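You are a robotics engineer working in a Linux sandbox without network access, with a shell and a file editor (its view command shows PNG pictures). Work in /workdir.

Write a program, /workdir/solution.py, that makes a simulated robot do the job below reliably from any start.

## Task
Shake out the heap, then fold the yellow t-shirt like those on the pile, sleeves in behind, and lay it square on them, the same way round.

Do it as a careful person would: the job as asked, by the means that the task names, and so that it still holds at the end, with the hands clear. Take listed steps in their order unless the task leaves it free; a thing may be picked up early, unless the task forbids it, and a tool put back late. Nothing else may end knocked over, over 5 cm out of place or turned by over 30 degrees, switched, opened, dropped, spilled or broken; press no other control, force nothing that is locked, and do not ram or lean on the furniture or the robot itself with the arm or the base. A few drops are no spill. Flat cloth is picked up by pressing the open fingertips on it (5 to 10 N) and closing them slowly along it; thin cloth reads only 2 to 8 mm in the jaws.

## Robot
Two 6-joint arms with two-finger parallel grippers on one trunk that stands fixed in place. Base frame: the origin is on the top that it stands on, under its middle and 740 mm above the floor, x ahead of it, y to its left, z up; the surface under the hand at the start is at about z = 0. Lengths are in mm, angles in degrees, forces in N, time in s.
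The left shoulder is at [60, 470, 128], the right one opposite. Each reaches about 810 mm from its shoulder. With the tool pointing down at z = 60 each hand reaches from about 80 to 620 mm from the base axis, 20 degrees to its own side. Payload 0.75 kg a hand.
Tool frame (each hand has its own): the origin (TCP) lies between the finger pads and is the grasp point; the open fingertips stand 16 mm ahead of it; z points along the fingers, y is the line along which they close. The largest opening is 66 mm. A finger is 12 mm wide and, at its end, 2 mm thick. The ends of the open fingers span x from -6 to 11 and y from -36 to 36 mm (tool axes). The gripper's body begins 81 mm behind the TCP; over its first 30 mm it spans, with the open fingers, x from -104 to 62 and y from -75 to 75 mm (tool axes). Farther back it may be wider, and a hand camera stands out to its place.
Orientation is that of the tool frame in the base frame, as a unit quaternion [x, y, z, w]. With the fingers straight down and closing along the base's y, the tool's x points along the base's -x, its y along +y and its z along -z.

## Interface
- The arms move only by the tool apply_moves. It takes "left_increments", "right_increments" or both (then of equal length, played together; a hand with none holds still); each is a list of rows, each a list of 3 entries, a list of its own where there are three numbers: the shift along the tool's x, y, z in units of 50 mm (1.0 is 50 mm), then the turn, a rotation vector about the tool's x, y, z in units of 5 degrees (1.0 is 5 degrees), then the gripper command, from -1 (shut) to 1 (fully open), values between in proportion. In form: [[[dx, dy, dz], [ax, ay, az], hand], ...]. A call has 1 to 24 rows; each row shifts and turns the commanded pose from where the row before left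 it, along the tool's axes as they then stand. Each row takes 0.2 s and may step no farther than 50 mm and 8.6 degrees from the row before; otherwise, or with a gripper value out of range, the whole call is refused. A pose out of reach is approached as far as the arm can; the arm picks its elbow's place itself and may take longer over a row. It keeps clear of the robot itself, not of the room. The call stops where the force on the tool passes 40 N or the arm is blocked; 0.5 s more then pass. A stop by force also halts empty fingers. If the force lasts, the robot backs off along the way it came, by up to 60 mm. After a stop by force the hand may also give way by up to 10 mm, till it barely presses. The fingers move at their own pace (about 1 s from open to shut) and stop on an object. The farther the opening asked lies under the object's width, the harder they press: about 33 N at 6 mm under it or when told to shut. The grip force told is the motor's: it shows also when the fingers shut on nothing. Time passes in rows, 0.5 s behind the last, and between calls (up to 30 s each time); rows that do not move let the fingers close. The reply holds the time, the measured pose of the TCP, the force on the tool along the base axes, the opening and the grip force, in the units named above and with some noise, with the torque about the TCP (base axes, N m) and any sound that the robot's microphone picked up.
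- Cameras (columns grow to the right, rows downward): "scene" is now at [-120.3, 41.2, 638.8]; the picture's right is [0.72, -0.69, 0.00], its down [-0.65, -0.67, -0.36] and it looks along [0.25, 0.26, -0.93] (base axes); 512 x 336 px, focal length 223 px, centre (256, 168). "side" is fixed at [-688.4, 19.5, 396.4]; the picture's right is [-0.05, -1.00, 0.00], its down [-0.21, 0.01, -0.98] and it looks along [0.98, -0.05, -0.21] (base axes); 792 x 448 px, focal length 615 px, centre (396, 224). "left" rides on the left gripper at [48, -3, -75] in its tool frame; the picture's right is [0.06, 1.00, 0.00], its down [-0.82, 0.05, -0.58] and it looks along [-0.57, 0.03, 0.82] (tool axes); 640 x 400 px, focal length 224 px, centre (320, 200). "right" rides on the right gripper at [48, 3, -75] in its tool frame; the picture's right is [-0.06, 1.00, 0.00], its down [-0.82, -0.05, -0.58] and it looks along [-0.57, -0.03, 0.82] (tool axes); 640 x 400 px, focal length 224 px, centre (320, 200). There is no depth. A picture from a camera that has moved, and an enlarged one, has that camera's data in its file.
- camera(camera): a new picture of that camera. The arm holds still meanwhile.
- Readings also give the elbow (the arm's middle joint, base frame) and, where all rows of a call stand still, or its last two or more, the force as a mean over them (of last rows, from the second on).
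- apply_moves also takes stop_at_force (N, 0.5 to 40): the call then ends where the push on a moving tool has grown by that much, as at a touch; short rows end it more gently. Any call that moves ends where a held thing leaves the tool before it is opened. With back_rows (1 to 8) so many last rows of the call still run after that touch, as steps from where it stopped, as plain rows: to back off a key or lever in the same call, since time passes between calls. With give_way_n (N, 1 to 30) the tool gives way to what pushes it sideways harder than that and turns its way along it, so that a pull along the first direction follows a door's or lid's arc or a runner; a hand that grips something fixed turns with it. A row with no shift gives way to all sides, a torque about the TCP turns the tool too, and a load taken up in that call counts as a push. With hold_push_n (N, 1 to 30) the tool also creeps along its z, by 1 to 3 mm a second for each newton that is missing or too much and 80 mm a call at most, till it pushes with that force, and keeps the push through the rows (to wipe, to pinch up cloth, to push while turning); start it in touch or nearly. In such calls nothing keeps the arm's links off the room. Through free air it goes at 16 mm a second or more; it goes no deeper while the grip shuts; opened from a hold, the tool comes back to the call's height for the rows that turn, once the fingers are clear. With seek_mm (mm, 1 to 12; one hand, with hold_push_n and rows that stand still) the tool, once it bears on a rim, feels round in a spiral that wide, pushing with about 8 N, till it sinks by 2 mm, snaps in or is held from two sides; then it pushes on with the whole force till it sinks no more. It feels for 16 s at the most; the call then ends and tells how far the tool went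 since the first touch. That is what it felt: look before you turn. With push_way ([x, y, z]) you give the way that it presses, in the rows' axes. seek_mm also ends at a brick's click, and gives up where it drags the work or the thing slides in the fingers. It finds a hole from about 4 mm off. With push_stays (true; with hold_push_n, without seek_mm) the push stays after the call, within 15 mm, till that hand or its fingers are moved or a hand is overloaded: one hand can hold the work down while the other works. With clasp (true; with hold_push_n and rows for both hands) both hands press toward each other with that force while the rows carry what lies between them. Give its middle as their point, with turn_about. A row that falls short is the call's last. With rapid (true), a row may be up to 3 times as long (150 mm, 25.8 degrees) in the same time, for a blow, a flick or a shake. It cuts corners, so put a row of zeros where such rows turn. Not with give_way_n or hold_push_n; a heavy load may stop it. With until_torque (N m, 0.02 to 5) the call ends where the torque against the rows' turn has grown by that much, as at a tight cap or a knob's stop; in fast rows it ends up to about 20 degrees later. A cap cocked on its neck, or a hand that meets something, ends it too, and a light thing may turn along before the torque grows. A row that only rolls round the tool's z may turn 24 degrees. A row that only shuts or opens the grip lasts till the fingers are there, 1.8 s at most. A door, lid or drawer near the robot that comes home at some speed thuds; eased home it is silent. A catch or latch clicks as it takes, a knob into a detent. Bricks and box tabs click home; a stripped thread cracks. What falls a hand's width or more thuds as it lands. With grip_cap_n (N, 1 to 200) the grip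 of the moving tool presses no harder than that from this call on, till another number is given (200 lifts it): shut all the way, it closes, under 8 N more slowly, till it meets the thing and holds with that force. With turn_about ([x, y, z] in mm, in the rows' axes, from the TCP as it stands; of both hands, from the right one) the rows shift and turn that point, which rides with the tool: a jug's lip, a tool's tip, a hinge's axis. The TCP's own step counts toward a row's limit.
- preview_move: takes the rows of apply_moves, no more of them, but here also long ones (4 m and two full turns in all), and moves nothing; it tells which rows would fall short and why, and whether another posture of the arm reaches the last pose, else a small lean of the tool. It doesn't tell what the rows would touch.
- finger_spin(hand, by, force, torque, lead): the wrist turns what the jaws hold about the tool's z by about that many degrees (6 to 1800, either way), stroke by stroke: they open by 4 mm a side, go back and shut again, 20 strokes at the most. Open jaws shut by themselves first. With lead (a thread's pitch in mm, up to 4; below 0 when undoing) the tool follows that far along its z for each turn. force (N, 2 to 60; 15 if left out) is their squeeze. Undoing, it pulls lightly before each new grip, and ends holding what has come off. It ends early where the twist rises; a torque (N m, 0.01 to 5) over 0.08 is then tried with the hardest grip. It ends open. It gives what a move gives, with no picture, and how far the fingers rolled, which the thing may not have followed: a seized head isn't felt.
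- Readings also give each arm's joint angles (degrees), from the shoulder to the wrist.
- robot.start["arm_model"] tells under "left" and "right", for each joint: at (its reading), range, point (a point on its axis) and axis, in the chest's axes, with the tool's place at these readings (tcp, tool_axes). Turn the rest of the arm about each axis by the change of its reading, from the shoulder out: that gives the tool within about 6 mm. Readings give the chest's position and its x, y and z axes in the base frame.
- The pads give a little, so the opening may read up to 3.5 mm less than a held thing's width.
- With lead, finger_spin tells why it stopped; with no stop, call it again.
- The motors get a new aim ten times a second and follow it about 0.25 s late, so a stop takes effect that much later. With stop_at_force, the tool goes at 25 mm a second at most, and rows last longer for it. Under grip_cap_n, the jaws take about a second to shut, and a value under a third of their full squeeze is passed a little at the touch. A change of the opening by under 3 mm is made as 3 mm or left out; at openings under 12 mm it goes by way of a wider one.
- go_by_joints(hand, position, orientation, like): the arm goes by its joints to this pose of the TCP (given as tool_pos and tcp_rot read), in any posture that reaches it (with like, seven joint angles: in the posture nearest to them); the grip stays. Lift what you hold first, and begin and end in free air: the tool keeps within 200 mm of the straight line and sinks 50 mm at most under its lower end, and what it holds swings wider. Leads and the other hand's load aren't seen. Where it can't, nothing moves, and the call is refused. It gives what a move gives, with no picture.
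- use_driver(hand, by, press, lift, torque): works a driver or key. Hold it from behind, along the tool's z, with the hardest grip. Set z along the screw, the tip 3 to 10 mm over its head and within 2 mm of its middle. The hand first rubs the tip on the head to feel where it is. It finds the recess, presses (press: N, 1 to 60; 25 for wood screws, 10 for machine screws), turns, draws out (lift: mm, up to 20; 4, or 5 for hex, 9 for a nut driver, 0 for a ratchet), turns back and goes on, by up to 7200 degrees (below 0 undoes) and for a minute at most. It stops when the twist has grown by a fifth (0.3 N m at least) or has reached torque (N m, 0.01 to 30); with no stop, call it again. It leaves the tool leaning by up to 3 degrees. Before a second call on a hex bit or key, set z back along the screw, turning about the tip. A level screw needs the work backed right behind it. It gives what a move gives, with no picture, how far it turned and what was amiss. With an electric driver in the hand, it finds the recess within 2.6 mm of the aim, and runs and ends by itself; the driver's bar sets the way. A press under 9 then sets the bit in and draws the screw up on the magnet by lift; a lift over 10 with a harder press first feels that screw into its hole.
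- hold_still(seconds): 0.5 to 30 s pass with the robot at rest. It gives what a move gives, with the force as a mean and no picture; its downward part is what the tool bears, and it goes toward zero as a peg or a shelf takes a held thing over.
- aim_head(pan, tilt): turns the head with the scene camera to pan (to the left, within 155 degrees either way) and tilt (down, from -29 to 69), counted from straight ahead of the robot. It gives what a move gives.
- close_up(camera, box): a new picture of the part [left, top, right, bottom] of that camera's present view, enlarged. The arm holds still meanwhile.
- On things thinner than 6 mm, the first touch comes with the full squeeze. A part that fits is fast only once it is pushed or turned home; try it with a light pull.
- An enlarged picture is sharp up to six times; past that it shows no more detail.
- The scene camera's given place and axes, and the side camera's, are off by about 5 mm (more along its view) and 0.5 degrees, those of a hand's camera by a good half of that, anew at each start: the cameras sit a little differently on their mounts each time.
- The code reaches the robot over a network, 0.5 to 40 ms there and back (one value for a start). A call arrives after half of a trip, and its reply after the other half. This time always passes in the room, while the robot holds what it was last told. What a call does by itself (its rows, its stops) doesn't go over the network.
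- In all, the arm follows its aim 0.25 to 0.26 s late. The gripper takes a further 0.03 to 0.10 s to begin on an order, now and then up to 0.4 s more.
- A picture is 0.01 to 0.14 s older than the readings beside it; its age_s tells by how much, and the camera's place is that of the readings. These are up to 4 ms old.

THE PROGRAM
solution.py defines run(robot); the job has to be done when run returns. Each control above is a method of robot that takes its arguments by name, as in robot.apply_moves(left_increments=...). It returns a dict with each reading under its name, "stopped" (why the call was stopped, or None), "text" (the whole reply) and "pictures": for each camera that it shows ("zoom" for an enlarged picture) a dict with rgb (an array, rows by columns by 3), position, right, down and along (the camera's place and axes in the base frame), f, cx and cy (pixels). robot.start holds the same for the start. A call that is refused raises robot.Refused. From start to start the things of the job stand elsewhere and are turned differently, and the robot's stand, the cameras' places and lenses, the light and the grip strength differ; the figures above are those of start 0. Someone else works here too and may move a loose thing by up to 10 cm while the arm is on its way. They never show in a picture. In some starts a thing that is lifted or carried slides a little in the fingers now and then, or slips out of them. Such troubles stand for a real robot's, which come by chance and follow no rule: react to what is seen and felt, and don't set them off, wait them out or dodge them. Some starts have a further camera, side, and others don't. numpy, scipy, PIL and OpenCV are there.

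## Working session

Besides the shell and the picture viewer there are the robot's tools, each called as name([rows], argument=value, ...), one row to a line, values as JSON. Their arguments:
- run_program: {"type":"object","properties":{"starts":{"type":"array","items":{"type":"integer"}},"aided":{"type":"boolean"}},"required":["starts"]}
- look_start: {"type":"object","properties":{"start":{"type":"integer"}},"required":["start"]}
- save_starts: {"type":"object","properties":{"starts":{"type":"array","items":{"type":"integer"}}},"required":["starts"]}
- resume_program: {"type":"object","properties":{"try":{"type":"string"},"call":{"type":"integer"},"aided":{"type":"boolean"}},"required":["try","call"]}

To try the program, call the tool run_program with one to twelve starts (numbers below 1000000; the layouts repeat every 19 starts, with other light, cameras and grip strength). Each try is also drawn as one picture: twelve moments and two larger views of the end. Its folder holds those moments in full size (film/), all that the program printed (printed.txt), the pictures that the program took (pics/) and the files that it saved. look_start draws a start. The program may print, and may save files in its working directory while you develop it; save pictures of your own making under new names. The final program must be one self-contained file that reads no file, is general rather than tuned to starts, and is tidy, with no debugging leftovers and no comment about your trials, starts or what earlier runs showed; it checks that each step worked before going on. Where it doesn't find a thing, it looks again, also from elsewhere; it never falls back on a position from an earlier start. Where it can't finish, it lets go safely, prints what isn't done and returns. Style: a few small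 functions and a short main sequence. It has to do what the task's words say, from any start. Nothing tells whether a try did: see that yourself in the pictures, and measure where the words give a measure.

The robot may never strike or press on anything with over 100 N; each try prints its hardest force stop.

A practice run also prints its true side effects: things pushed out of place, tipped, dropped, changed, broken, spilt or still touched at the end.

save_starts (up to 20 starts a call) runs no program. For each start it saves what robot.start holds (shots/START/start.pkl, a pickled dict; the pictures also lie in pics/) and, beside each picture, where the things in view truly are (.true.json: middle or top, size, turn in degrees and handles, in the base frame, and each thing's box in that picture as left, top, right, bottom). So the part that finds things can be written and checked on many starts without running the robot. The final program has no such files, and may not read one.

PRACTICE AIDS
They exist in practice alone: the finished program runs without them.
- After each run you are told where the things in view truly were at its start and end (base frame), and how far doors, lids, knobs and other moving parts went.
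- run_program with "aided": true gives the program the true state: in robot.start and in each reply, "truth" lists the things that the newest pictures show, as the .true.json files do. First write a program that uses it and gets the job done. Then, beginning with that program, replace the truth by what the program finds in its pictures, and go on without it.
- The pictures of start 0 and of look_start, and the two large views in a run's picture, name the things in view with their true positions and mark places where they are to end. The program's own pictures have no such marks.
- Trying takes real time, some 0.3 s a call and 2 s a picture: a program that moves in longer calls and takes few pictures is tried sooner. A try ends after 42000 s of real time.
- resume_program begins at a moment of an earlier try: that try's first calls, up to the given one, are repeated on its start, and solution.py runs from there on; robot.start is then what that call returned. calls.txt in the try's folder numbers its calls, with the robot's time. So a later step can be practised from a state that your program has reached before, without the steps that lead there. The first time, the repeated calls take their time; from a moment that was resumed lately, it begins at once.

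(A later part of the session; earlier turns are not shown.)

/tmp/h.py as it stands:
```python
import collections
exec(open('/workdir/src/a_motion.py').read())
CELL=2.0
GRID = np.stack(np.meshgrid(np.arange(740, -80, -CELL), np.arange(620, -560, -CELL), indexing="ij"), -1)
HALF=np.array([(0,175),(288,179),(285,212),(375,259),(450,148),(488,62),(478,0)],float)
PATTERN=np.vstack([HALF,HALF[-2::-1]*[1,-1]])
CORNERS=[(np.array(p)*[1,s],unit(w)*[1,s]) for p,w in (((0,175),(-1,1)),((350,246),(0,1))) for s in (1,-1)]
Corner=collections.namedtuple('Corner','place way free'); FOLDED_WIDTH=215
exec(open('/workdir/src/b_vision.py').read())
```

```bash
cd /workdir && for f in 015 016 017; do echo "#### $f"; cat old/e$f.py 2>/dev/null; done; cat mock.py sh.py cam.py piles.py g.py; python3 piles.py
```

```text
#### 015
def run(robot):
    A=Arms(robot); sync(A,8)
    a=5; u,v=toward(a),toward(a+90)
    D=span(A)+2; m=(A.tip('left')+A.tip('right'))[:2]/2
    c,b=pile_of(robot); w=toward(b); H=178
    def see(n):
        st(A,n); shot(robot,n,('side','left','right'))
    A.to(pair(m+u*30,a+90,H+10,D),step=35).run(); see('t0')
    A.to(pair(m-u*290,a+90,H-10,D),step=35).run(); see('t1')
    A.to(pair(m-u*200-v*40,a+90,H,D),step=35).to(pair(c+w*150,b+90,H,D),step=35).run(); see('t2')
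    R={'left':turned(tool_axes(b-90),at(toward(-140-90),0),35),'right':tool_axes(b+90,5)}
    A.to(pair(c+w*20,b+90,H,D),R,step=35).to(pair(c-w*90,b+90,95,D),step=30).to(pair(c-w*112,b+90,70,D),step=25).run(); see('t3')
    release(A,HANDS,-0.3); A.by(HANDS,np.array([60,0,100.])); park(A); shot(robot,'end')
    zbox(robot,c[0]-190,c[0]+190,c[1]-190,c[1]+190,z=60,name='end_top'); zbox(robot,c[0]-190,c[0]+190,c[1]-190,c[1]+190,z=100,cam='side',name='end_side')
#### 016
def run(robot):
    import pickle
    A=Arms(robot)
    for h in HANDS: A.jump(h,PARK[h]+UP*60,natural(PARK)[h])
    robot.aim_head(pan=12,tilt=58)
    A.grip={h:SHUT for h in HANDS}
    cams=['scene']+(['side'] if 'side' in robot.start['pictures'] else [])
    base={c:robot.camera(camera=c)['pictures'][c] for c in cams}
    out=[]
    def crop(c,p,r=75):
        pic=base[c]; uv=project(pic,p); k=pic['f']*r/((p-pic['position'])@pic['along']); H,W=pic['rgb'].shape[:2]
        box=[max(0,uv[0]-k*1.3),max(0,uv[1]-k),min(W,uv[0]+k*1.3),min(H,uv[1]+k)]
        if box[2]-box[0]<12 or box[3]-box[1]<12: return None
        return robot.close_up(camera=c,box=[int(b) for b in box])['pictures']['zoom']
    def rec(tag):
        st(A,tag)
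        for h in HANDS:
            out.append(dict(tag=tag,hand=h,tip=A.tip(h),axes=A.pose(h)[1],q=A.reply[h+'_joint angles'],F=A.force(h),pics={**{c:crop(c,A.tip(h)) for c in cams},'hand':robot.camera(camera=h)['pictures'][h]}))
    def visit(l,r,R,zs):
        for z in zs:
            T={'left':at(l,z),'right':at(r,z)}
            if z<10: A.to({h:T[h]+UP*50 for h in T},R or natural(T)).to({h:T[h]+UP*14 for h in T})
            A.to(T,R or natural(T)).run(); rec(f'{z}')
            if z<10: A.by(HANDS,UP*50)
    M={'left':tool_axes(-90,30),'right':tool_axes(90,25)}
    visit((330,300),(400,-40),None,(200,-3))
    visit((590,380),(590,-120),None,(200,-3))
    visit((520,200),(520,20),M,(170,))
    visit((410,200),(410,20),M,(-3,170))
    visit((220,200),(220,20),M,(190,))
    M={'left':tool_axes(-90,35),'right':tool_axes(90,10)}
    visit((330,-130),(330,-310),M,(170,))
    M={'left':turned(tool_axes(-90),at(toward(-140-90),0),35),'right':tool_axes(90,5)}
    visit((30,-130),(30,-310),M,(90,))
    pickle.dump(dict(obs=out,base=base,model=robot.start['arm_model']),open('cal.pkl','wb'))
#### 017
def run(robot):
    A=Arms(robot); sync(A)
    P=cloth(robot,'lay2')
    a=2; u,v=toward(a),toward(a+90); S,T=P@u,P@v
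    top=np.percentile(S,99.5); hem=np.percentile(S,1); s=(top+hem)/2-8; Q=T[abs(S-s)<10]; print(top,hem,s,Q.min(),Q.max())
    R={'left':tool_axes(a-90,25),'right':tool_axes(a+90,15)}
    def see(n):
        st(A,n); shot(robot,n,('side','left','right'))
    spots={'left':at(s*u+(Q.max()-28)*v,9),'right':at(s*u+(Q.min()+25)*v,0)}
    for k in range(2):
        A.grip={h:OPEN for h in HANDS}
        for dz in ((70,27,9,0) if k==0 else (0,1.5,3,6,12,6,0)): A.to({h:spots[h]+UP*dz for h in HANDS},R)
        A.run(); st(A,'down')
        A.nudge({h:-UP*(np.clip((10-A.force(h)[2])/stiff(h,spots[h]),-6,12)+(3 if A.force(h)[2]<6 else 0)) for h in HANDS})
        A.grip={h:SHUT for h in HANDS}
        for dz in (-1.1,-1.1,-1.1,1.1,-1.1,1.1): A.nudge({h:UP*dz for h in spots})
        A.run(); see(f'p{k}')
        if min(A.width(h) for h in HANDS)>6.5: break
    D=span(A)+6; m=s*u+(Q.min()+Q.max())/2*v
    c,b=pile_of(robot); w=toward(b); H=178
    def pr(*k):
        T=pair(*k); return {'left':T['left']+UP*8,'right':T['right']-UP*4}
    A.to(pr(m+u*25,a+90,70,D),step=35).to(pr(m+u*120,a+90,H+5,D),step=35).run(); see('t0')
    A.to(pr(m-u*190,a+90,H-15,D),step=35).run(); see('t1')
    A.to(pr(m-u*90-v*40,a+90,H,D),step=35).to(pr(c+w*160,b+90,H,D),step=35).run(); see('t2')
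    R={'left':turned(tool_axes(b-90),at(toward(-140-90),0),35),'right':tool_axes(b+90,5)}
    A.to(pr(c+w*20,b+90,H,D),R,step=35).to(pr(c-w*85,b+90,95,D),step=30).to(pr(c-w*102,b+90,66,D),step=25).run(); see('t3')
    release(A,HANDS,-0.1); A.by(HANDS,np.array([60,0,100.])); park(A); shot(robot,'end')
    zbox(robot,c[0]-190,c[0]+190,c[1]-190,c[1]+190,z=60,name='end_top'); zbox(robot,c[0]-190,c[0]+190,c[1]-190,c[1]+190,z=100,cam='side',name='end_side')
"""kinematic dry run of solution.py: no cloth, pictures from a folder"""
import pickle,sys,numpy as np,importlib.util,json
from scipy.spatial.transform import Rotation as Ro
from cam import load
spec=importlib.util.spec_from_file_location('sol','solution.py'); S=importlib.util.module_from_spec(spec); spec.loader.exec_module(S)
O={}; exec(open('src/old_a_motion.txt').read(),O)
class Robot:
    class Refused(Exception): pass
    def __init__(s,pics):
        s.start=pickle.load(open('shots/0/start.pkl','rb')); s.start['truth']=json.load(open('shots/0/pics/000_scene.true.json'))['things']
        s.r=dict(s.start); s.pics=pics; s.k=0; s.t=-1; s.q={}
    def apply_moves(s,**k):
        s.r=dict(s.r)
        for h in ('left','right'):
            rows=k.get(h+'_increments')
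            if not rows: continue
            p=np.array(s.r[h+'_tool_pos']); R=Ro.from_quat(s.r[h+'_tcp_rot']); m=3 if k.get('rapid') else 1
            for d,a,g in rows:
                assert np.linalg.norm(d)<=m and np.linalg.norm(a)*5<=8.6*m and -1<=g<=1,(d,a,g)
                p=p+R.apply(np.array(d)*50); R=R*Ro.from_rotvec(np.array(a)*5,degrees=True)
                q=O['joints'](h,p,R.as_matrix())
                if q is None or q[1]>70 or q[4]>126 or q[4]<-105 or abs(q[5])>170 or abs(q[3])>80: print('  !!',h,p,q)
                elif s.q.get(h) is not None and abs(q-s.q[h]).max()>25*m: print('  !! jump',h,p,s.q[h],q)
                s.q[h]=q
            s.r[h+'_tool_pos']=list(p); s.r[h+'_tcp_rot']=list(R.as_quat()); s.r[h+'_width']=max(3,33*(g+1)); n=len(rows)
        s.r['time']=round(s.r['time']+.5+.2*n,1)
        return s.r
    def go_by_joints(s,hand,position,orientation):
        s.r=dict(s.r); s.r[hand+'_tool_pos']=position; s.r[hand+'_tcp_rot']=orientation; s.q[hand]=None; return s.r
    def aim_head(s,**k): return s.r
    def hold_still(s,**k): return s.r
    def camera(s,camera): return dict(s.r,pictures={camera:load('runs/007_start1/pics/004_scene.png')})
    def close_up(s,camera,box):
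        if s.r['time']!=s.t: s.t=s.r['time']; s.last=load(s.pics[min(s.k,len(s.pics)-1)]); s.k+=1
        return dict(s.r,pictures={'zoom':s.last})
if __name__=='__main__': S.run(Robot(sys.argv[1:]))
"""python3 sh.py run starts names scale ncols : plan pictures cropped to the work zone"""
import sys,cv2,numpy as np,os,glob
from g import grid
run,starts,names,sc,n=sys.argv[1],sys.argv[2].split(','),sys.argv[3].split(','),float(sys.argv[4]),int(sys.argv[5])
if starts==['all']: starts=sorted([d.split('start')[-1] for d in glob.glob(f'runs/{run}_start*')],key=int)
ims=[]
for s in starts:
    for nm in names:
        for f in sorted(glob.glob(f'runs/{run}_start{s}/{nm}.png')) or [None]:
            if f is None and '*' in nm: continue
            im=cv2.imread(f)[30:370,30:410] if f else np.zeros((340,380,3),np.uint8)
            im=cv2.resize(im,None,fx=sc,fy=sc,interpolation=cv2.INTER_AREA)
            cv2.putText(im,f'{s} {os.path.basename(f or nm)[:-4]}',(3,13),0,0.45,(255,0,255),1); ims.append(im)
cv2.imwrite('v/a.png',grid(ims,n))
import json,numpy as np,cv2
def load(p):
    p=p.replace('.png','').replace('.json','')
    c=json.load(open(p+'.json'))
    for k in ['position','right','down','along']: c[k]=np.array(c[k])
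    c['rgb']=cv2.imread(p+'.png')[:,:,::-1].copy()
    return c
def ray(c,u,v): return c['along']+c['right']*(u-c['cx'])/c['f']+c['down']*(v-c['cy'])/c['f']
def hit(c,u,v,ax=2,val=0):
    d=ray(c,u,v); return c['position']+d*(val-c['position'][ax])/d[ax]
def proj(c,P):
    d=np.asarray(P,float)-c['position']; z=d@c['along']
    return np.stack([c['cx']+c['f']*(d@c['right'])/z,c['cy']+c['f']*(d@c['down'])/z],-1)
def top(c,z=0,s=2,x0=-200,x1=900,y0=-900,y1=900):
    X,Y=np.meshgrid(np.arange(x1,x0,-s),np.arange(y1,y0,-s),indexing='ij')
    uv=proj(c,np.stack([X,Y,np.full(X.shape,z)],-1)).astype(np.float32)
    return cv2.remap(c['rgb'],uv[...,0]-.5,uv[...,1]-.5,cv2.INTER_LINEAR)
import json,glob
def piles(s):
    out={}
    for f in glob.glob(f'shots/{s}/pics/*.true.json'):
        for t in json.load(open(f))['things']:
            if t['name'].startswith('folded'): out[round(t['centre'][2]/21-.5)]=(t['centre'][:2],t['yaw']+90,t['size'],t['foot_top_z'])
    return out
if __name__=='__main__':
    for s in range(19): print(s,piles(s))
import cv2,numpy as np,sys,glob
def grid(ims,n):
    h=max(i.shape[0] for i in ims); w=max(i.shape[1] for i in ims)
    ims=[cv2.copyMakeBorder(i,0,h-i.shape[0],0,w-i.shape[1],cv2.BORDER_CONSTANT) for i in ims]
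    while len(ims)%n: ims.append(np.zeros_like(ims[0]))
    return np.vstack([np.hstack(ims[i:i+n]) for i in range(0,len(ims),n)])
if __name__=='__main__':
    out,n,sc=sys.argv[1],int(sys.argv[2]),float(sys.argv[3])
    ims=[]
    for f in sys.argv[4:]:
        im=cv2.imread(f); im=cv2.resize(im,None,fx=sc,fy=sc,interpolation=cv2.INTER_AREA if sc<1 else cv2.INTER_CUBIC)
        p=f.split('/'); lab=(p[1] if len(p)>2 else '')+' '+p[-1][:-4]
        cv2.putText(im,lab,(3,13),0,0.45,(0,0,0),3);cv2.putText(im,lab,(3,13),0,0.45,(255,255,255),1); ims.append(im)
    cv2.imwrite(out,grid(ims,n))
0 {1: ([76.0, -247.0], -5.0, [215.0, 244.0, 21.0], [21.0, 41.0]), 0: ([85.0, -249.0], -7.0, [215.0, 244.0, 21.0], [-2.0, 22.0])}
1 {1: ([97.0, -203.0], 17.0, [215.0, 244.0, 21.0], [21.0, 41.0]), 0: ([106.0, -190.0], 14.0, [215.0, 244.0, 21.0], [-2.0, 22.0])}
2 {1: ([236.0, -209.0], -13.0, [215.0, 244.0, 21.0], [21.0, 41.0]), 0: ([246.0, -212.0], -15.0, [215.0, 244.0, 21.0], [-2.0, 22.0])}
3 {1: ([105.0, -199.0], -11.0, [215.0, 244.0, 21.0], [21.0, 41.0]), 0: ([114.0, -203.0], -13.0, [215.0, 244.0, 21.0], [-2.0, 22.0])}
4 {1: ([161.0, -214.0], -14.0, [215.0, 244.0, 21.0], [21.0, 41.0]), 0: ([171.0, -216.0], -17.0, [215.0, 244.0, 21.0], [-2.0, 22.0])}
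5 {1: ([178.0, -237.0], 7.0, [215.0, 244.0, 21.0], [21.0, 41.0]), 0: ([190.0, -228.0], 4.0, [215.0, 244.0, 21.0], [-2.0, 22.0])}
6 {1: ([124.0, -218.0], -11.0, [215.0, 244.0, 21.0], [21.0, 41.0]), 0: ([133.0, -222.0], -13.0, [215.0, 244.0, 21.0], [-2.0, 22.0])}
7 {1: ([134.0, -231.0], -26.0, [215.0, 244.0, 21.0], [21.0, 41.0]), 0: ([144.0, -226.0], -28.0, [215.0, 244.0, 21.0], [-2.0, 22.0])}
8 {1: ([179.0, -234.0], 11.0, [215.0, 244.0, 21.0], [21.0, 41.0]), 0: ([190.0, -221.0], 9.0, [215.0, 244.0, 21.0], [-2.0, 22.0])}
9 {1: ([183.0, -229.0], -5.0, [215.0, 244.0, 21.0], [21.0, 41.0]), 0: ([192.0, -230.0], -7.0, [215.0, 244.0, 21.0], [-2.0, 22.0])}
10 {1: ([191.0, -227.0], 1.0, [215.0, 244.0, 21.0], [21.0, 41.0]), 0: ([199.0, -222.0], -1.0, [215.0, 244.0, 21.0], [-2.0, 22.0])}
11 {}
12 {1: ([99.0, -213.0], 16.0, [215.0, 244.0, 21.0], [21.0, 41.0]), 0: ([109.0, -200.0], 14.0, [215.0, 244.0, 21.0], [-2.0, 22.0])}
13 {1: ([78.0, -207.0], -2.0, [215.0, 244.0, 21.0], [21.0, 41.0])}
14 {1: ([208.0, -207.0], 0.0, [215.0, 244.0, 21.0], [21.0, 41.0]), 0: ([217.0, -204.0], -2.0, [215.0, 244.0, 21.0], [-2.0, 22.0])}
15 {1: ([201.0, -215.0], -1.0, [215.0, 244.0, 21.0], [21.0, 41.0]), 0: ([210.0, -213.0], -4.0, [215.0, 244.0, 21.0], [-2.0, 22.0])}
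16 {1: ([135.0, -215.0], -7.0, [215.0, 244.0, 21.0], [21.0, 41.0]), 0: ([144.0, -218.0], -9.0, [215.0, 244.0, 21.0], [-2.0, 22.0])}
17 {1: ([188.0, -246.0], 28.0, [215.0, 244.0, 21.0], [21.0, 41.0]), 0: ([188.0, -244.0], 28.0, [215.0, 244.0, 21.0], [-2.0, 22.0])}
18 {1: ([248.0, -218.0], -10.0, [215.0, 244.0, 21.0], [21.0, 41.0]), 0: ([258.0, -222.0], -13.0, [215.0, 244.0, 21.0], [-2.0, 22.0])}
```

```bash
cd /workdir && ls runs/017_start1 runs/011_start1 runs/016_start1 && python3 g.py v/b.png 3 1.0 start0/pics/000_scene.png runs/017_start1/end_top.png runs/017_start1/end_side.png runs/011_start1/lay0.png runs/011_start1/lay1.png runs/012_start1/lay2.png && cat runs/011_start1/log.txt | cut -c1-250; cat runs/017_start1/log.txt | cut -c1-250
```

```text
runs/011_start1:
calls.txt
end_side.png
end_top.png
film
film.png
hh_side.png
lay0.png
lay1.png
lay2.png
log.txt
mh_scene.png
mh_side.png
on_left.png
on_right.png
on_scene.png
on_side.png
ov_scene.png
ov_side.png
p0_left.png
p0_right.png
p1_left.png
p1_right.png
pics
printed.txt
q0_left.png
q0_right.png
q1_left.png
q1_right.png
r0_left.png
r0_right.png
r1_left.png
r1_right.png
sh_scene.png
sh_side.png
solution.py
strip_side.png

runs/016_start1:
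cal.pkl
calls.txt
film
film.png
log.txt
pics
printed.txt
solution.py

runs/017_start1:
calls.txt
end_side.png
end_top.png
film
film.png
lay2.png
log.txt
p0_left.png
p0_right.png
p0_side.png
p1_left.png
p1_right.png
p1_side.png
pics
printed.txt
solution.py
t0_left.png
t0_right.png
t0_side.png
t1_left.png
t1_right.png
t1_side.png
t2_left.png
t2_right.png
t2_side.png
t3_left.png
t3_right.png
t3_side.png
laid t=55.1 real=86 | l tip=[592 387  23] err=[-8 -0 -7] lean=17 F=[-12   2   0] w=2.7 g=11.6 | r tip=[ 593 -108   19] err=[ -7  -1 -11] lean=16 F=[-19 -12  -0] w=3.5 g=33.3
lay0 [[[241.0, 287.0, 2.0], [254.0, -43.0, 13.0], [589.0, -119.0, 28.0], [608.0, 373.0, 29.0]], [509.0, 130.0, 2.0], 0.75, 43.0]
{'left': (array([255., 290.]), 50.47286546106503), 'right': (array([264., -37.]), 138.73128900740926)}
down t=59.5 real=124 | l tip=[257 290   3] err=[2 0 2] lean=0 F=[ 1  1 10] w=39.7 g=0.1 | r tip=[264 -39   1] err=[ 0 -1 -0] lean=0 F=[2 2 9] w=39.7 g=0.0
p0 [[[242.0, 287.0, 2.0], [253.0, -43.0, 13.0], [615.0, -126.0, 8.0], [609.0, 387.0, 8.0]], [509.0, 129.0, 2.0], 0.76, 29.0]
pinch t=61.2 real=147 | l tip=[257 288   2] err=[ 2 -2  3] lean=1 F=[ 1 -1 16] w=2.6 g=33.3 | r tip=[265 -38  -1] err=[ 1 -1  1] lean=0 F=[ 1  0 11] w=1.8 g=32.7
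p1 [[[249.0, 290.0, 2.0], [259.0, -43.0, 9.0], [615.0, -126.0, 8.0], [609.0, 387.0, 8.0]], [509.0, 129.0, 2.0], 0.75, 29.0]
D 338.24328297474773
HH t=67.6 real=227 | l tip=[615 275 507] err=[  0  -5 -13] lean=88 F=[-11   2  -9] w=2.2 g=33.1 | r tip=[616 -52 504] err=[  1   7 -16] lean=99 F=[-17  -3  -6] w=1.8 g=33.3
hh [[[606.0, 266.0, 503.0], [621.0, -78.0, 505.0], [596.0, -104.0, 143.0], [572.0, 293.0, 152.0]], [584.0, 114.0, 73.0], 0.12, 531.0]
laid t=71.9 real=279 | l tip=[101 293  12] err=[ 1 -1  2] lean=6 F=[ 1 -2  5] w=2.2 g=33.2 | r tip=[101 -45  12] err=[ 1 -1  2] lean=0 F=[1 2 3] w=1.8 g=33.0
lay1 [[[87.0, 290.0, 3.0], [87.0, -51.0, 6.0], [432.0, -75.0, 1.0], [462.0, 290.0, 1.0]], [561.0, 110.0, 2.0], 0.93, 27.0]
y 17.094992980814226 top 564.0 hem 88.0
down t=79.8 real=316 | l tip=[549  18   1] err=[-1  1  0] lean=35 F=[ 1 -0  7] w=39.0 g=0.1 | r tip=[99 17  1] err=[-1 -0  0] lean=0 F=[0 3 7] w=39.7 g=0.1
q0 [[[87.0, 290.0, 3.0], [87.0, -51.0, 6.0], [432.0, -75.0, 1.0], [462.0, 290.0, 1.0]], [561.0, 110.0, 2.0], 0.94, 27.0]
pinch t=81.5 real=348 | l tip=[551  15   1] err=[ 1 -2  7] lean=36 F=[ 3 -6 10] w=3.5 g=11.6 | r tip=[99 20  1] err=[-1  3  5] lean=1 F=[-0  5 14] w=4.2 g=7.7
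q1 [[[86.0, 281.0, 3.0], [86.0, -33.0, 5.0], [432.0, -74.0, 1.0], [462.0, 290.0, 1.0]], [561.0, 92.0, 2.0], 0.91, 28.0]
side hang t=84.1 real=389 | l tip=[573 -20 360] err=[  4 -10 -40] lean=76 F=[-3  2 -4] w=3.4 g=10.6 | r tip=[113  -8 392] err=[ 2  2 -8] lean=26 F=[ -2 -14 -14] w=3.8 g=6.7
sh [[[77.0, -5.0, 134.0], [101.0, -24.0, 343.0], [474.0, -75.0, 237.0], [446.0, -49.0, 10.0]], [566.0, -26.0, 272.0], 0.13, 407.0]
U2 t=88.2 real=447 | l tip=[573  14   8] err=[-1  4 -6] lean=35 F=[-5  6  3] w=3.4 g=10.8 | r tip=[114  11   4] err=[ -2   1 -10] lean=1 F=[ 2 14  3] w=3.8 g=6.0
lay2 [[[93.0, 146.0, 2.0], [114.0, 46.0, 2.0], [496.0, 102.0, 6.0], [447.0, -7.0, 1.0]], [575.0, 86.0, 2.0], 0.51, 28.0]
strip [[[93.0, 146.0, 2.0], [114.0, 46.0, 2.0], [496.0, 102.0, 6.0], [447.0, -7.0, 1.0]], [575.0, 86.0, 2.0], 0.51, 28.0]
604.0 110.0 352.0 -10.0 188.0
down t=96.1 real=506 | l tip=[354 173  10] err=[ 2 -1  7] lean=25 F=[ 0  2 14] w=39.5 g=0.4 | r tip=[353   2   2] err=[ 1 -2 -1] lean=15 F=[2 2 6] w=39.8 g=0.0
r0 [[[94.0, 145.0, 2.0], [114.0, 46.0, 2.0], [496.0, 102.0, 6.0], [447.0, -7.0, 1.0]], [575.0, 86.0, 2.0], 0.51, 28.0]
pinch t=97.8 real=533 | l tip=[352 172   8] err=[-0 -2  5] lean=25 F=[-1 -0 12] w=2.6 g=6.3 | r tip=[353   5  -0] err=[1 1 3] lean=15 F=[ 1  2 11] w=4.2 g=7.1
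r1 [[[105.0, 141.0, 2.0], [129.0, 42.0, 2.0], [492.0, 99.0, 8.0], [446.0, -7.0, 1.0]], [568.0, 79.0, 2.0], 0.49, 27.0]
mid hang t=100.0 real=572 | l tip=[350 176 314] err=[-2 -0 -6] lean=25 F=[-9  4 -8] w=2.4 g=5.9 | r tip=[351   4 309] err=[ -1   2 -11] lean=28 F=[-11 -14 -11] w=3.8 g=5.8
mh [[[320.0, 209.0, 59.0], [335.0, -15.0, 76.0], [367.0, 25.0, 131.0], [344.0, 118.0, 95.0]], [418.0, 69.0, 85.0], 0.18, 327.0]
over t=102.1 real=599 | l tip=[225 -69 305] err=[  1   4 -10] lean=38 F=[ -8  16 -10] w=2.4 g=5.3 | r tip=[ 279 -232  306] err=[ 4  7 -9] lean=1 F=[7 7 6] w=3.7 g=5.7
ov [[[142.0, -72.0, 57.0], [243.0, -278.0, 77.0], [262.0, -227.0, 124.0], [203.0, -128.0, 83.0]], [275.0, -169.0, 65.0], 0.17, 317.0]
on t=104.5 real=643 | l tip=[ -36 -148   48] err=[ 2  5 -8] lean=34 F=[-0 16  0] w=2.6 g=6.1 | r tip=[  15 -318   60] err=[2 1 4] lean=0 F=[0 2 6] w=3.7 g=6.3
on [[[149.0, -63.0, 3.0], [220.0, -300.0, 27.0], [167.0, -261.0, 55.0], [172.0, -135.0, 47.0]], [205.0, -194.0, 53.0], 0.36, 82.0]
lay2 [[[82.0, 134.0, 2.0], [103.0, 45.0, 1.0], [482.0, 133.0, 6.0], [448.0, 64.0, 1.0]], [563.0, 137.0, 2.0], 0.53, 30.0]
580.0864998908361 100.25839353996643 332.17244671540124 6.262803994303403 212.83530429428714
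down t=100.3 real=82 | l tip=[327 196  12] err=[1 0 3] lean=25 F=[ 1  2 10] w=65.9 g=0.0 | r tip=[333  43   5] err=[ 2 -0  5] lean=19 F=[ 4  4 12] w=65.4 g=0.1
p0 t=102.3 real=129 | l tip=[328 194  10] err=[ 2 -2  3] lean=25 F=[ 5 -2 10] w=5.8 g=17.8 | r tip=[333  44   1] err=[2 1 1] lean=20 F=[ 6  6 10] w=5.8 g=10.3
p0 [[[104.0, 158.0, 2.0], [107.0, 45.0, 1.0], [471.0, 129.0, 7.0], [439.0, 63.0, 1.0]], [549.0, 121.0, 2.0], 0.51, 27.0]
down t=104.5 real=184 | l tip=[326 197  12] err=[1 1 3] lean=25 F=[ 0  1 10] w=65.9 g=0.6 | r tip=[325  48   5] err=[-6  5  5] lean=20 F=[-2  1  9] w=65.0 g=0.1
p1 t=106.5 real=232 | l tip=[327 195  10] err=[ 1 -1  3] lean=25 F=[-0 -1  9] w=5.8 g=13.4 | r tip=[334  44   0] err=[4 1 3] lean=20 F=[3 2 8] w=5.0 g=4.0
p1 [[[105.0, 159.0, 2.0], [110.0, 43.0, 2.0], [464.0, 135.0, 6.0], [438.0, 63.0, 1.0]], [542.0, 134.0, 2.0], 0.49, 29.0]
t0 t=108.7 real=294 | l tip=[440 204 184] err=[-5 -0 -7] lean=25 F=[-11   3  -5] w=4.8 g=33.6 | r tip=[447  47 167] err=[ -4   1 -12] lean=31 F=[-15 -15  -6] w=3.2 g=33.1
t0 [[[342.0, 181.0, 2.0], [332.0, 64.0, 2.0], [421.0, 78.0, 1.0], [422.0, 101.0, 27.0]], [542.0, 136.0, 2.0], 0.26, 200.0]
t1 t=111.3 real=364 | l tip=[140 192 163] err=[ 5 -1 -8] lean=15 F=[ 5 -9  1] w=4.6 g=33.3 | r tip=[144  36 140] err=[  3   0 -19] lean=30 F=[ 3 13 -0] w=3.2 g=33.2
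t1 [[[250.0, 191.0, 2.0], [253.0, 59.0, 9.0], [231.0, 74.0, 9.0], [181.0, 98.0, 7.0]], [271.0, 149.0, 2.0], 0.22, 180.0]
t2 t=114.4 real=455 | l tip=[227 -77 175] err=[ -0   4 -11] lean=24 F=[-5 14 -5] w=4.6 g=33.1 | r tip=[ 274 -229  166] err=[ 0  3 -8] lean=14 F=[7 6 2] w=3.2 g=33.1
t2 [[[261.0, -41.0, 2.0], [310.0, -177.0, 13.0], [279.0, -178.0, 10.0], [243.0, -160.0, 11.0]], [309.0, -102.0, 2.0], 0.17, 197.0]
t3 t=118.2 real=562 | l tip=[ -21 -157   70] err=[ 3  1 -4] lean=34 F=[ 0 -4  5] w=4.6 g=32.5 | r tip=[  23 -307   64] err=[0 1 2] lean=5 F=[0 1 5] w=3.2 g=32.2
t3 [[[153.0, -93.0, 47.0], [180.0, -243.0, 61.0], [169.0, -247.0, 52.0], [136.0, -214.0, 46.0]], [183.0, -162.0, 47.0], 0.3, 86.0]
end [[[153.0, -93.0, 46.0], [180.0, -243.0, 60.0], [169.0, -247.0, 52.0], [136.0, -214.0, 47.0]], [183.0, -162.0, 47.0], 0.32, 74.0]
```

View /workdir/v/b.png

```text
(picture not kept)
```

```bash
cd /workdir && cat /tmp/i.py && python3 /tmp/i.py | cut -c1-160; for s in 0 2 7; do cut -c1-200 runs/007_start$s/log.txt | grep -E 'rope|^D|heap|MISS|corners|Error' | tr '\n' ';'; echo; done
```

```text
import sys,glob,re,time; sys.path.insert(0,'/workdir')
exec(open('/tmp/h.py').read())
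from g import grid
ims=[]
for s in (0,2,3,4,5,6,7,8,11,17,18):
    L=[l for l in open(f'runs/007_start{s}/log.txt') if l.startswith('laid')]
    for k,f in enumerate(sorted(glob.glob(f'runs/007_start{s}/spread?.png'))):
        p=[np.array(x.split(),float)[:2] for x in re.findall(r'[lr] \w+=\[([^\]]*)\]',L[k])]
        pl=cv2.imread(f)[...,::-1].copy(); m=blobs(yellow(pl))[0]; t=time.time()
        o,C=fit_draped(m,p[0]+[12,0],p[1]+[12,0]); t=time.time()-t
        im=pl[...,::-1].copy(); px=lambda q:tuple(np.int32((GRID[0,0]-q)[::-1]/2))
        I=ink(pl,m)
        for q in I: im[px(q)[::-1]]=(255,0,0)
        for i,c in enumerate(C): cv2.circle(im,px(c.place),6,(0,0,255) if i<2 else (0,160,0),-1 if c.free else 1); cv2.line(im,px(c.place),px(c.place+30*c.way),(0,0,0))
        im=im[50:330,60:410].copy(); cv2.putText(im,f'{s}/{k} {o:.2f} ink{len(I)} {t:.1f}s',(3,270),0,.55,(255,0,255),2); ims.append(im)
cv2.imwrite('v/a.png',grid(ims,6))
heap [113.3 155.9];rope 274.4886154287642 [302. 150.];  true {'own_corners': [[388.0, 214.0, 7.0], [399.0, 298.0, 17.0], [360.0, 211.0, 1.0], [299.0, 154.0, 7.0]], 'neck': [271.0, 272.0, 3.0], 'lies_open': 0.24, 'top_z': 59.0};  hand {'own_corners': [[387.0, 214.0, 6.0], [399.0, 298.0, 17.0], [360.0, 211.0, 1.0], [295.0, 155.0, 2.0]], 'neck': [271.0, 272.0, 2.0], 'lies_open': 0.24, 'top_z': 59.0};rope 518.906542645205 [148.  60.];  true {'own_corners': [[224.0, 178.0, 13.0], [221.0, 11.0, 3.0], [163.0, 52.0, 15.0], [545.0, 394.0, 30.0]], 'neck': [405.0, 178.0, 13.0], 'lies_open': 0.43, 'top_z': 49.0};  hand {'own_corners': [[225.0, 178.0, 13.0], [221.0, 11.0, 3.0], [162.0, 53.0, 15.0], [546.0, 394.0, 30.0]], 'neck': [405.0, 178.0, 13.0], 'lies_open': 0.43, 'top_z': 49.0};D 500.0226994847334;  true {'own_corners': [[264.0, 312.0, 2.0], [263.0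, -1.0, 2.0], [552.0, -108.0, 25.0], [564.0, 393.0, 34.0]], 'neck': [493.0, 154.0, 2.0], 'lies_open': 0.68, 'top_z': 48.0};corners [254. 318.] [258. -26.] area 54732;  true {'own_corners': [[264.0, 312.0, 2.0], [263.0, -1.0, 2.0], [584.0, -105.0, 4.0], [574.0, 407.0, 5.0]], 'neck': [492.0, 156.0, 2.0], 'lies_open': 0.71, 'top_z': 31.0};  hand {'own_corners': [[264.0, 312.0, 2.0], [264.0, 1.0, 1.0], [584.0, -105.0, 4.0], [574.0, 407.0, 5.0]], 'neck': [492.0, 156.0, 2.0], 'lies_open': 0.71, 'top_z': 28.0};  hand {'own_corners': [[264.0, 312.0, 2.0], [264.0, 1.0, 1.0], [584.0, -105.0, 4.0], [574.0, 407.0, 5.0]], 'neck': [492.0, 156.0, 2.0], 'lies_open': 0.71, 'top_z': 28.0};D 311.44281685169256;  true {'own_corners': [[264.0, 314.0, 2.0], [272.0, -9.0, 2.0], [582.0, -104.0, 5.0], [571.0, 408.0, 5.0]], 'neck': [491.0, 156.0, 2.0], 'lies_open': 0.71, 'top_z': 32.0};flat {'own_corners': [[264.0, 314.0, 2.0], [272.0, -9.0, 2.0], [582.0, -104.0, 5.0], [571.0, 408.0, 5.0]], 'neck': [491.0, 156.0, 2.0], 'lies_open': 0.71, 'top_z': 32.0};
heap [119.5 157.9];rope 273.38617375427015 [308. 146.];  true {'own_corners': [[378.0, 192.0, 10.0], [393.0, 285.0, 27.0], [421.0, 225.0, 1.0], [294.0, 148.0, 12.0]], 'neck': [361.0, 279.0, 1.0], 'lies_open': 0.26, 'top_z': 59.0};  hand {'own_corners': [[378.0, 192.0, 10.0], [393.0, 285.0, 27.0], [421.0, 225.0, 1.0], [290.0, 146.0, 7.0]], 'neck': [361.0, 279.0, 1.0], 'lies_open': 0.26, 'top_z': 59.0};rope 490.0 [246.   8.];  true {'own_corners': [[220.0, 216.0, 21.0], [244.0, 16.0, 4.0], [131.0, 122.0, 14.0], [562.0, 384.0, 31.0]], 'neck': [376.0, 195.0, 27.0], 'lies_open': 0.39, 'top_z': 46.0};  hand {'own_corners': [[221.0, 217.0, 21.0], [245.0, 16.0, 1.0], [130.0, 123.0, 13.0], [563.0, 384.0, 31.0]], 'neck': [377.0, 196.0, 27.0], 'lies_open': 0.39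, 'top_z': 46.0};D 469.55988968394644;  true {'own_corners': [[367.0, 89.0, 14.0], [549.0, -95.0, 7.0], [227.0, 34.0, 2.0], [581.0, 370.0, 36.0]], 'neck': [322.0, 274.0, 29.0], 'lies_open': 0.61, 'top_z': 42.0};corners [282. 278.] [236.  22.] area 42956;  true {'own_corners': [[367.0, 89.0, 14.0], [551.0, -100.0, 2.0], [227.0, 34.0, 2.0], [582.0, 370.0, 36.0]], 'neck': [323.0, 274.0, 28.0], 'lies_open': 0.61, 'top_z': 42.0};  hand {'own_corners': [[367.0, 90.0, 14.0], [551.0, -100.0, 2.0], [228.0, 35.0, 1.0], [582.0, 370.0, 36.0]], 'neck': [324.0, 275.0, 28.0], 'lies_open': 0.61, 'top_z': 43.0};  true {'own_corners': [[286.0, 298.0, 2.0], [244.0, -26.0, 9.0], [535.0, -100.0, 13.0], [579.0, 373.0, 34.0]], 'neck': [456.0, 153.0, 11.0], 'lies_open': 0.65, 'top_z': 42.0};corners [280. 312.] [256. -28.] area 52568;  true {'own_corners': [[287.0, 298.0, 2.0], [244.0, -26.0, 9.0], [553.0, -108.0, 7.0], [587.0, 390.0, 7.0]], 'neck': [456.0, 152.0, 7.0], 'lies_open': 0.67, 'top_z': 33.0};  hand {'own_corners': [[286.0, 298.0, 0.0], [245.0, -25.0, 9.0], [553.0, -108.0, 7.0], [587.0, 390.0, 7.0]], 'neck': [456.0, 152.0, 7.0], 'lies_open': 0.67, 'top_z': 33.0};  hand {'own_corners': [[286.0, 298.0, 0.0], [245.0, -25.0, 9.0], [553.0, -108.0, 7.0], [587.0, 390.0, 7.0]], 'neck': [456.0, 152.0, 7.0], 'lies_open': 0.67, 'top_z': 33.0};D 317.30642004288035;  true {'own_corners': [[277.0, 273.0, 443.0], [193.0, -41.0, 486.0], [173.0, -23.0, 161.0], [263.0, 278.0, 187.0]], 'neck': [256.0, 158.0, 93.0], 'lies_open': 0.13, 'top_z': 516.0};flat {'own_corners': [[540.0, 253.0, 18.0], [442.0, -53.0, 17.0], [166.0, 77.0, 26.0], [317.0, 318.0, 26.0]], 'neck': [267.0, 171.0, 2.0], 'lies_open': 0.59, 'top_z': 39.0};
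heap [108.8 137.7];rope 250.4156544627352 [342. 148.];  true {'own_corners': [[322.0, 302.0, 2.0], [384.0, 276.0, 30.0], [315.0, 215.0, 49.0], [349.0, 188.0, 1.0]], 'neck': [373.0, 152.0, 42.0], 'lies_open': 0.26, 'top_z': 62.0};  hand {'own_corners': [[322.0, 302.0, 2.0], [383.0, 276.0, 30.0], [319.0, 211.0, 32.0], [349.0, 188.0, 0.0]], 'neck': [375.0, 145.0, 10.0], 'lies_open': 0.26, 'top_z': 62.0};rope 472.96934361541867 [176.  98.];  true {'own_corners': [[327.0, 95.0, 2.0], [174.0, 105.0, 14.0], [395.0, 199.0, 21.0], [520.0, 396.0, 17.0]], 'neck': [530.0, 399.0, 29.0], 'lies_open': 0.32, 'top_z': 49.0};  hand {'own_corners': [[326.0, 96.0, 2.0], [176.0, 108.0, 10.0], [396.0, 200.0, 21.0], [521.0, 396.0, 17.0]], 'neck': [530.0, 400.0, 29.0], 'lies_open': 0.31, 'top_z': 49.0};D 445.9426644760513;  true {'own_corners': [[442.0, 41.0, 4.0], [546.0, -68.0, 30.0], [519.0, 163.0, 1.0], [542.0, 371.0, 15.0]], 'neck': [548.0, 374.0, 30.0], 'lies_open': 0.24, 'top_z': 54.0};corners [526. 386.] [542. -80.] area 0;  true {'own_corners': [[443.0, 42.0, 5.0], [558.0, -71.0, 22.0], [519.0, 164.0, 1.0], [544.0, 371.0, 15.0]], 'neck': [550.0, 374.0, 30.0], 'lies_open': 0.25, 'top_z': 52.0};  hand {'own_corners': [[444.0, 51.0, 2.0], [556.0, -70.0, 22.0], [519.0, 165.0, 1.0], [545.0, 371.0, 15.0]], 'neck': [551.0, 375.0, 30.0], 'lies_open': 0.24, 'top_z': 51.0};  true {'own_corners': [[250.0, 451.0, 5.0], [200.0, 457.0, 7.0], [376.0, 349.0, 1.0], [547.0, 388.0, 20.0]], 'neck': [552.0, 391.0, 36.0], 'lies_open': 0.27, 'top_z': 58.0};corners [210. 474.] [232. 320.] area 31472;  true {'own_corners': [[250.0, 451.0, 5.0], [201.0, 457.0, 8.0], [376.0, 349.0, 1.0], [546.0, 384.0, 17.0]], 'neck': [554.0, 407.0, 36.0], 'lies_open': 0.28, 'top_z': 56.0};  hand {'own_corners': [[249.0, 450.0,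 6.0], [212.0, 451.0, 14.0], [376.0, 349.0, 1.0], [546.0, 384.0, 17.0]], 'neck': [554.0, 407.0, 36.0], 'lies_open': 0.28, 'top_z': 53.0};  true {'own_corners': [[322.0, 433.0, 29.0], [566.0, 388.0, 43.0], [237.0, 383.0, 23.0], [418.0, 345.0, 1.0]], 'neck': [444.0, 366.0, 12.0], 'lies_open': 0.22, 'top_z': 75.0};corners [294. 476.] [270. 316.] area 23964;  true {'own_corners': [[321.0, 433.0, 28.0], [575.0, 401.0, 14.0], [235.0, 383.0, 20.0], [418.0, 346.0, 1.0]], 'neck': [442.0, 366.0, 15.0], 'lies_open': 0.22, 'top_z': 73.0};  hand {'own_corners': [[318.0, 434.0, 22.0], [568.0, 400.0, 14.0], [233.0, 380.0, 7.0], [418.0, 346.0, 1.0]], 'neck': [440.0, 366.0, 16.0], 'lies_open': 0.23, 'top_z': 63.0};
```

View /workdir/v/a.png

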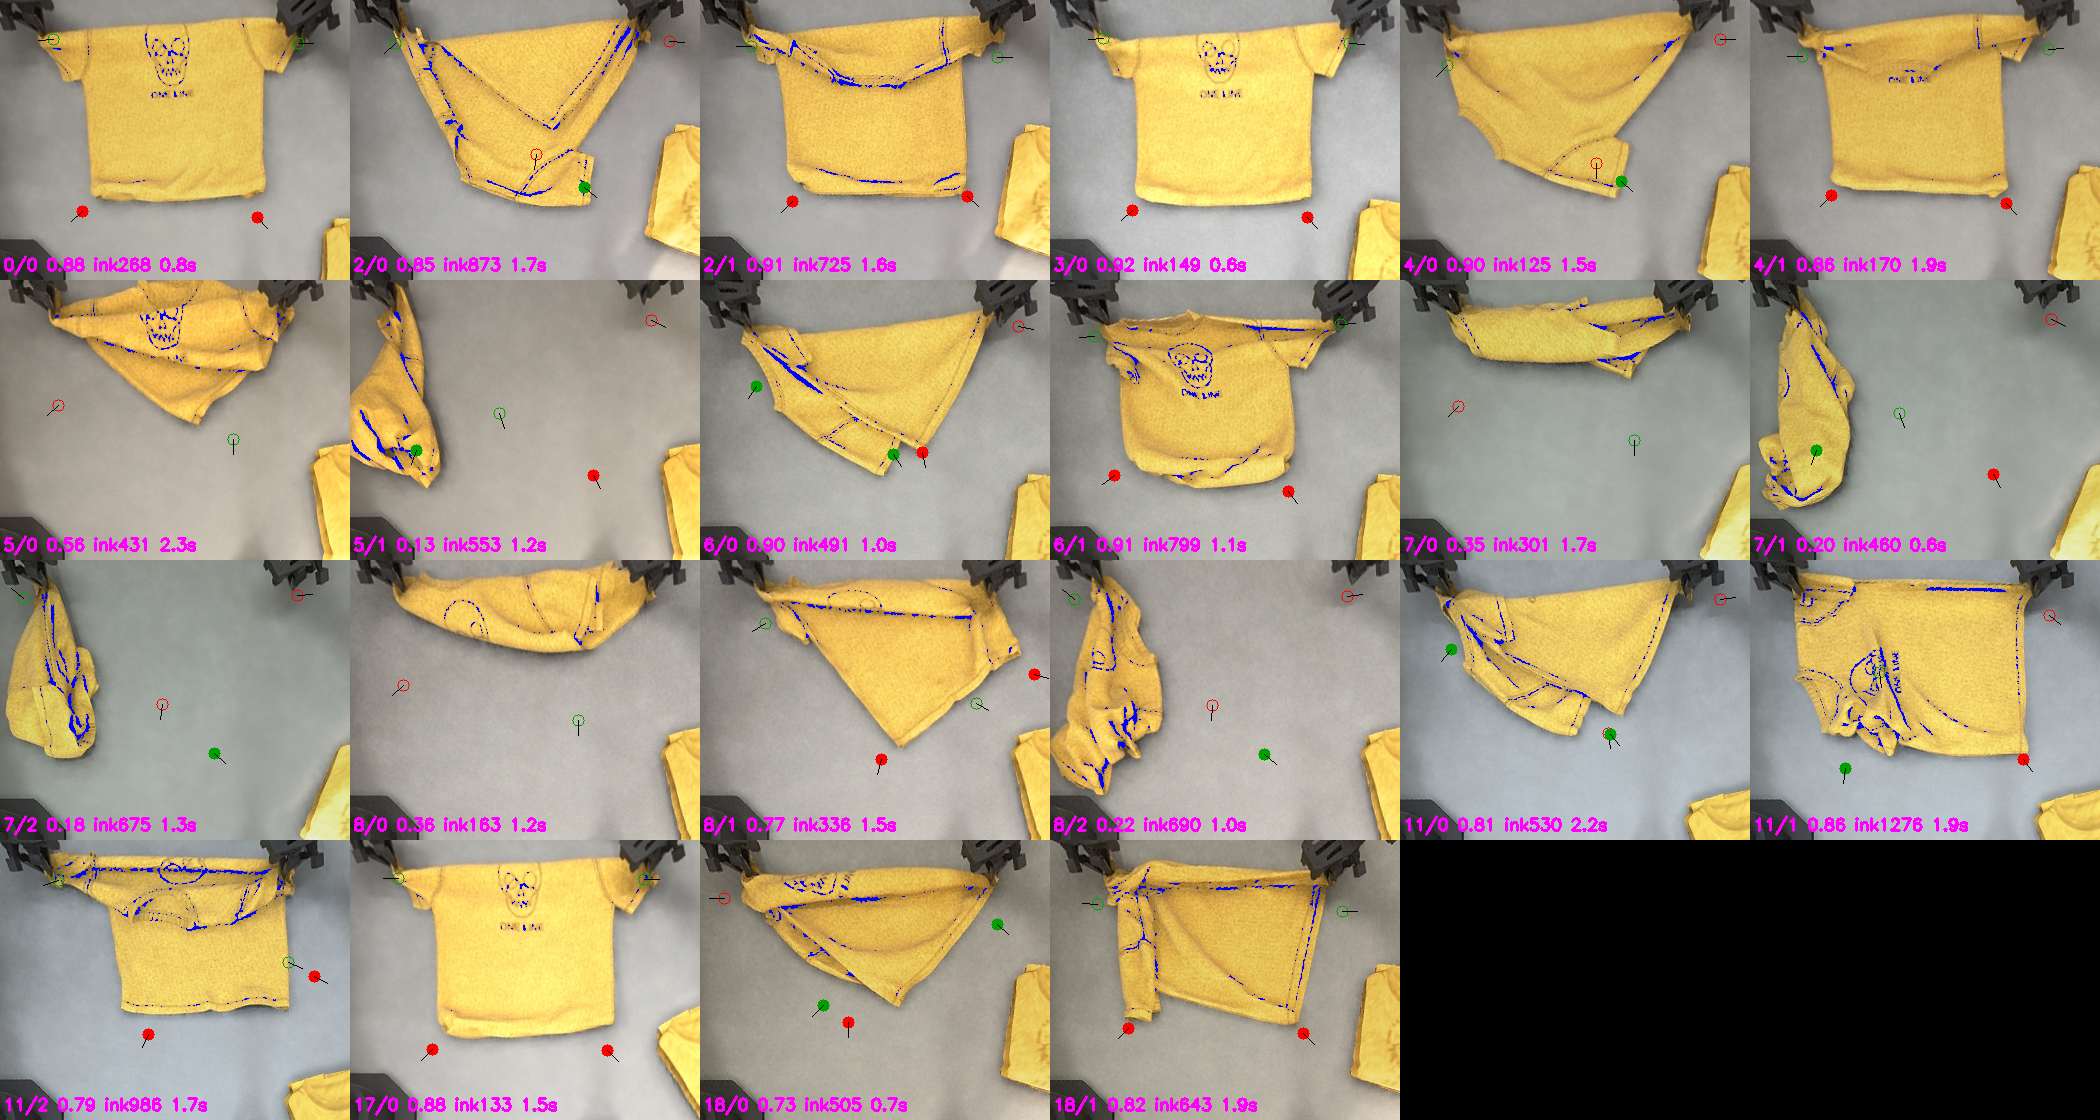

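```bash
cd /workdir && grep -h STOP runs/*/log.txt runs/*/printed.txt | sort | uniq -c | sort -rn | cut -c1-220 | head; ls /tmp/*.py; grep -l "fg" /tmp/*.py | head; for f in $(grep -l "cal.pkl" /tmp/*.py); do echo "## $f"; head -40 $f; done | cut -c1-220 | head -70
```

```text
      2 STOP stopped in row 7 (left hand): the held thing left the tool; the commanded pose is now the measured one
      2 STOP stopped in row 12 (right hand): the held thing left the tool; the commanded pose is now the measured one
      1 STOP stopped in row 5 (left hand): the held thing left the tool; the commanded pose is now the measured one
      1 STOP stopped in row 4 (right hand): the held thing left the tool; the commanded pose is now the measured one
      1 STOP stopped in row 4 (left hand): the held thing left the tool; the commanded pose is now the measured one
/tmp/h.py
/tmp/i.py
```

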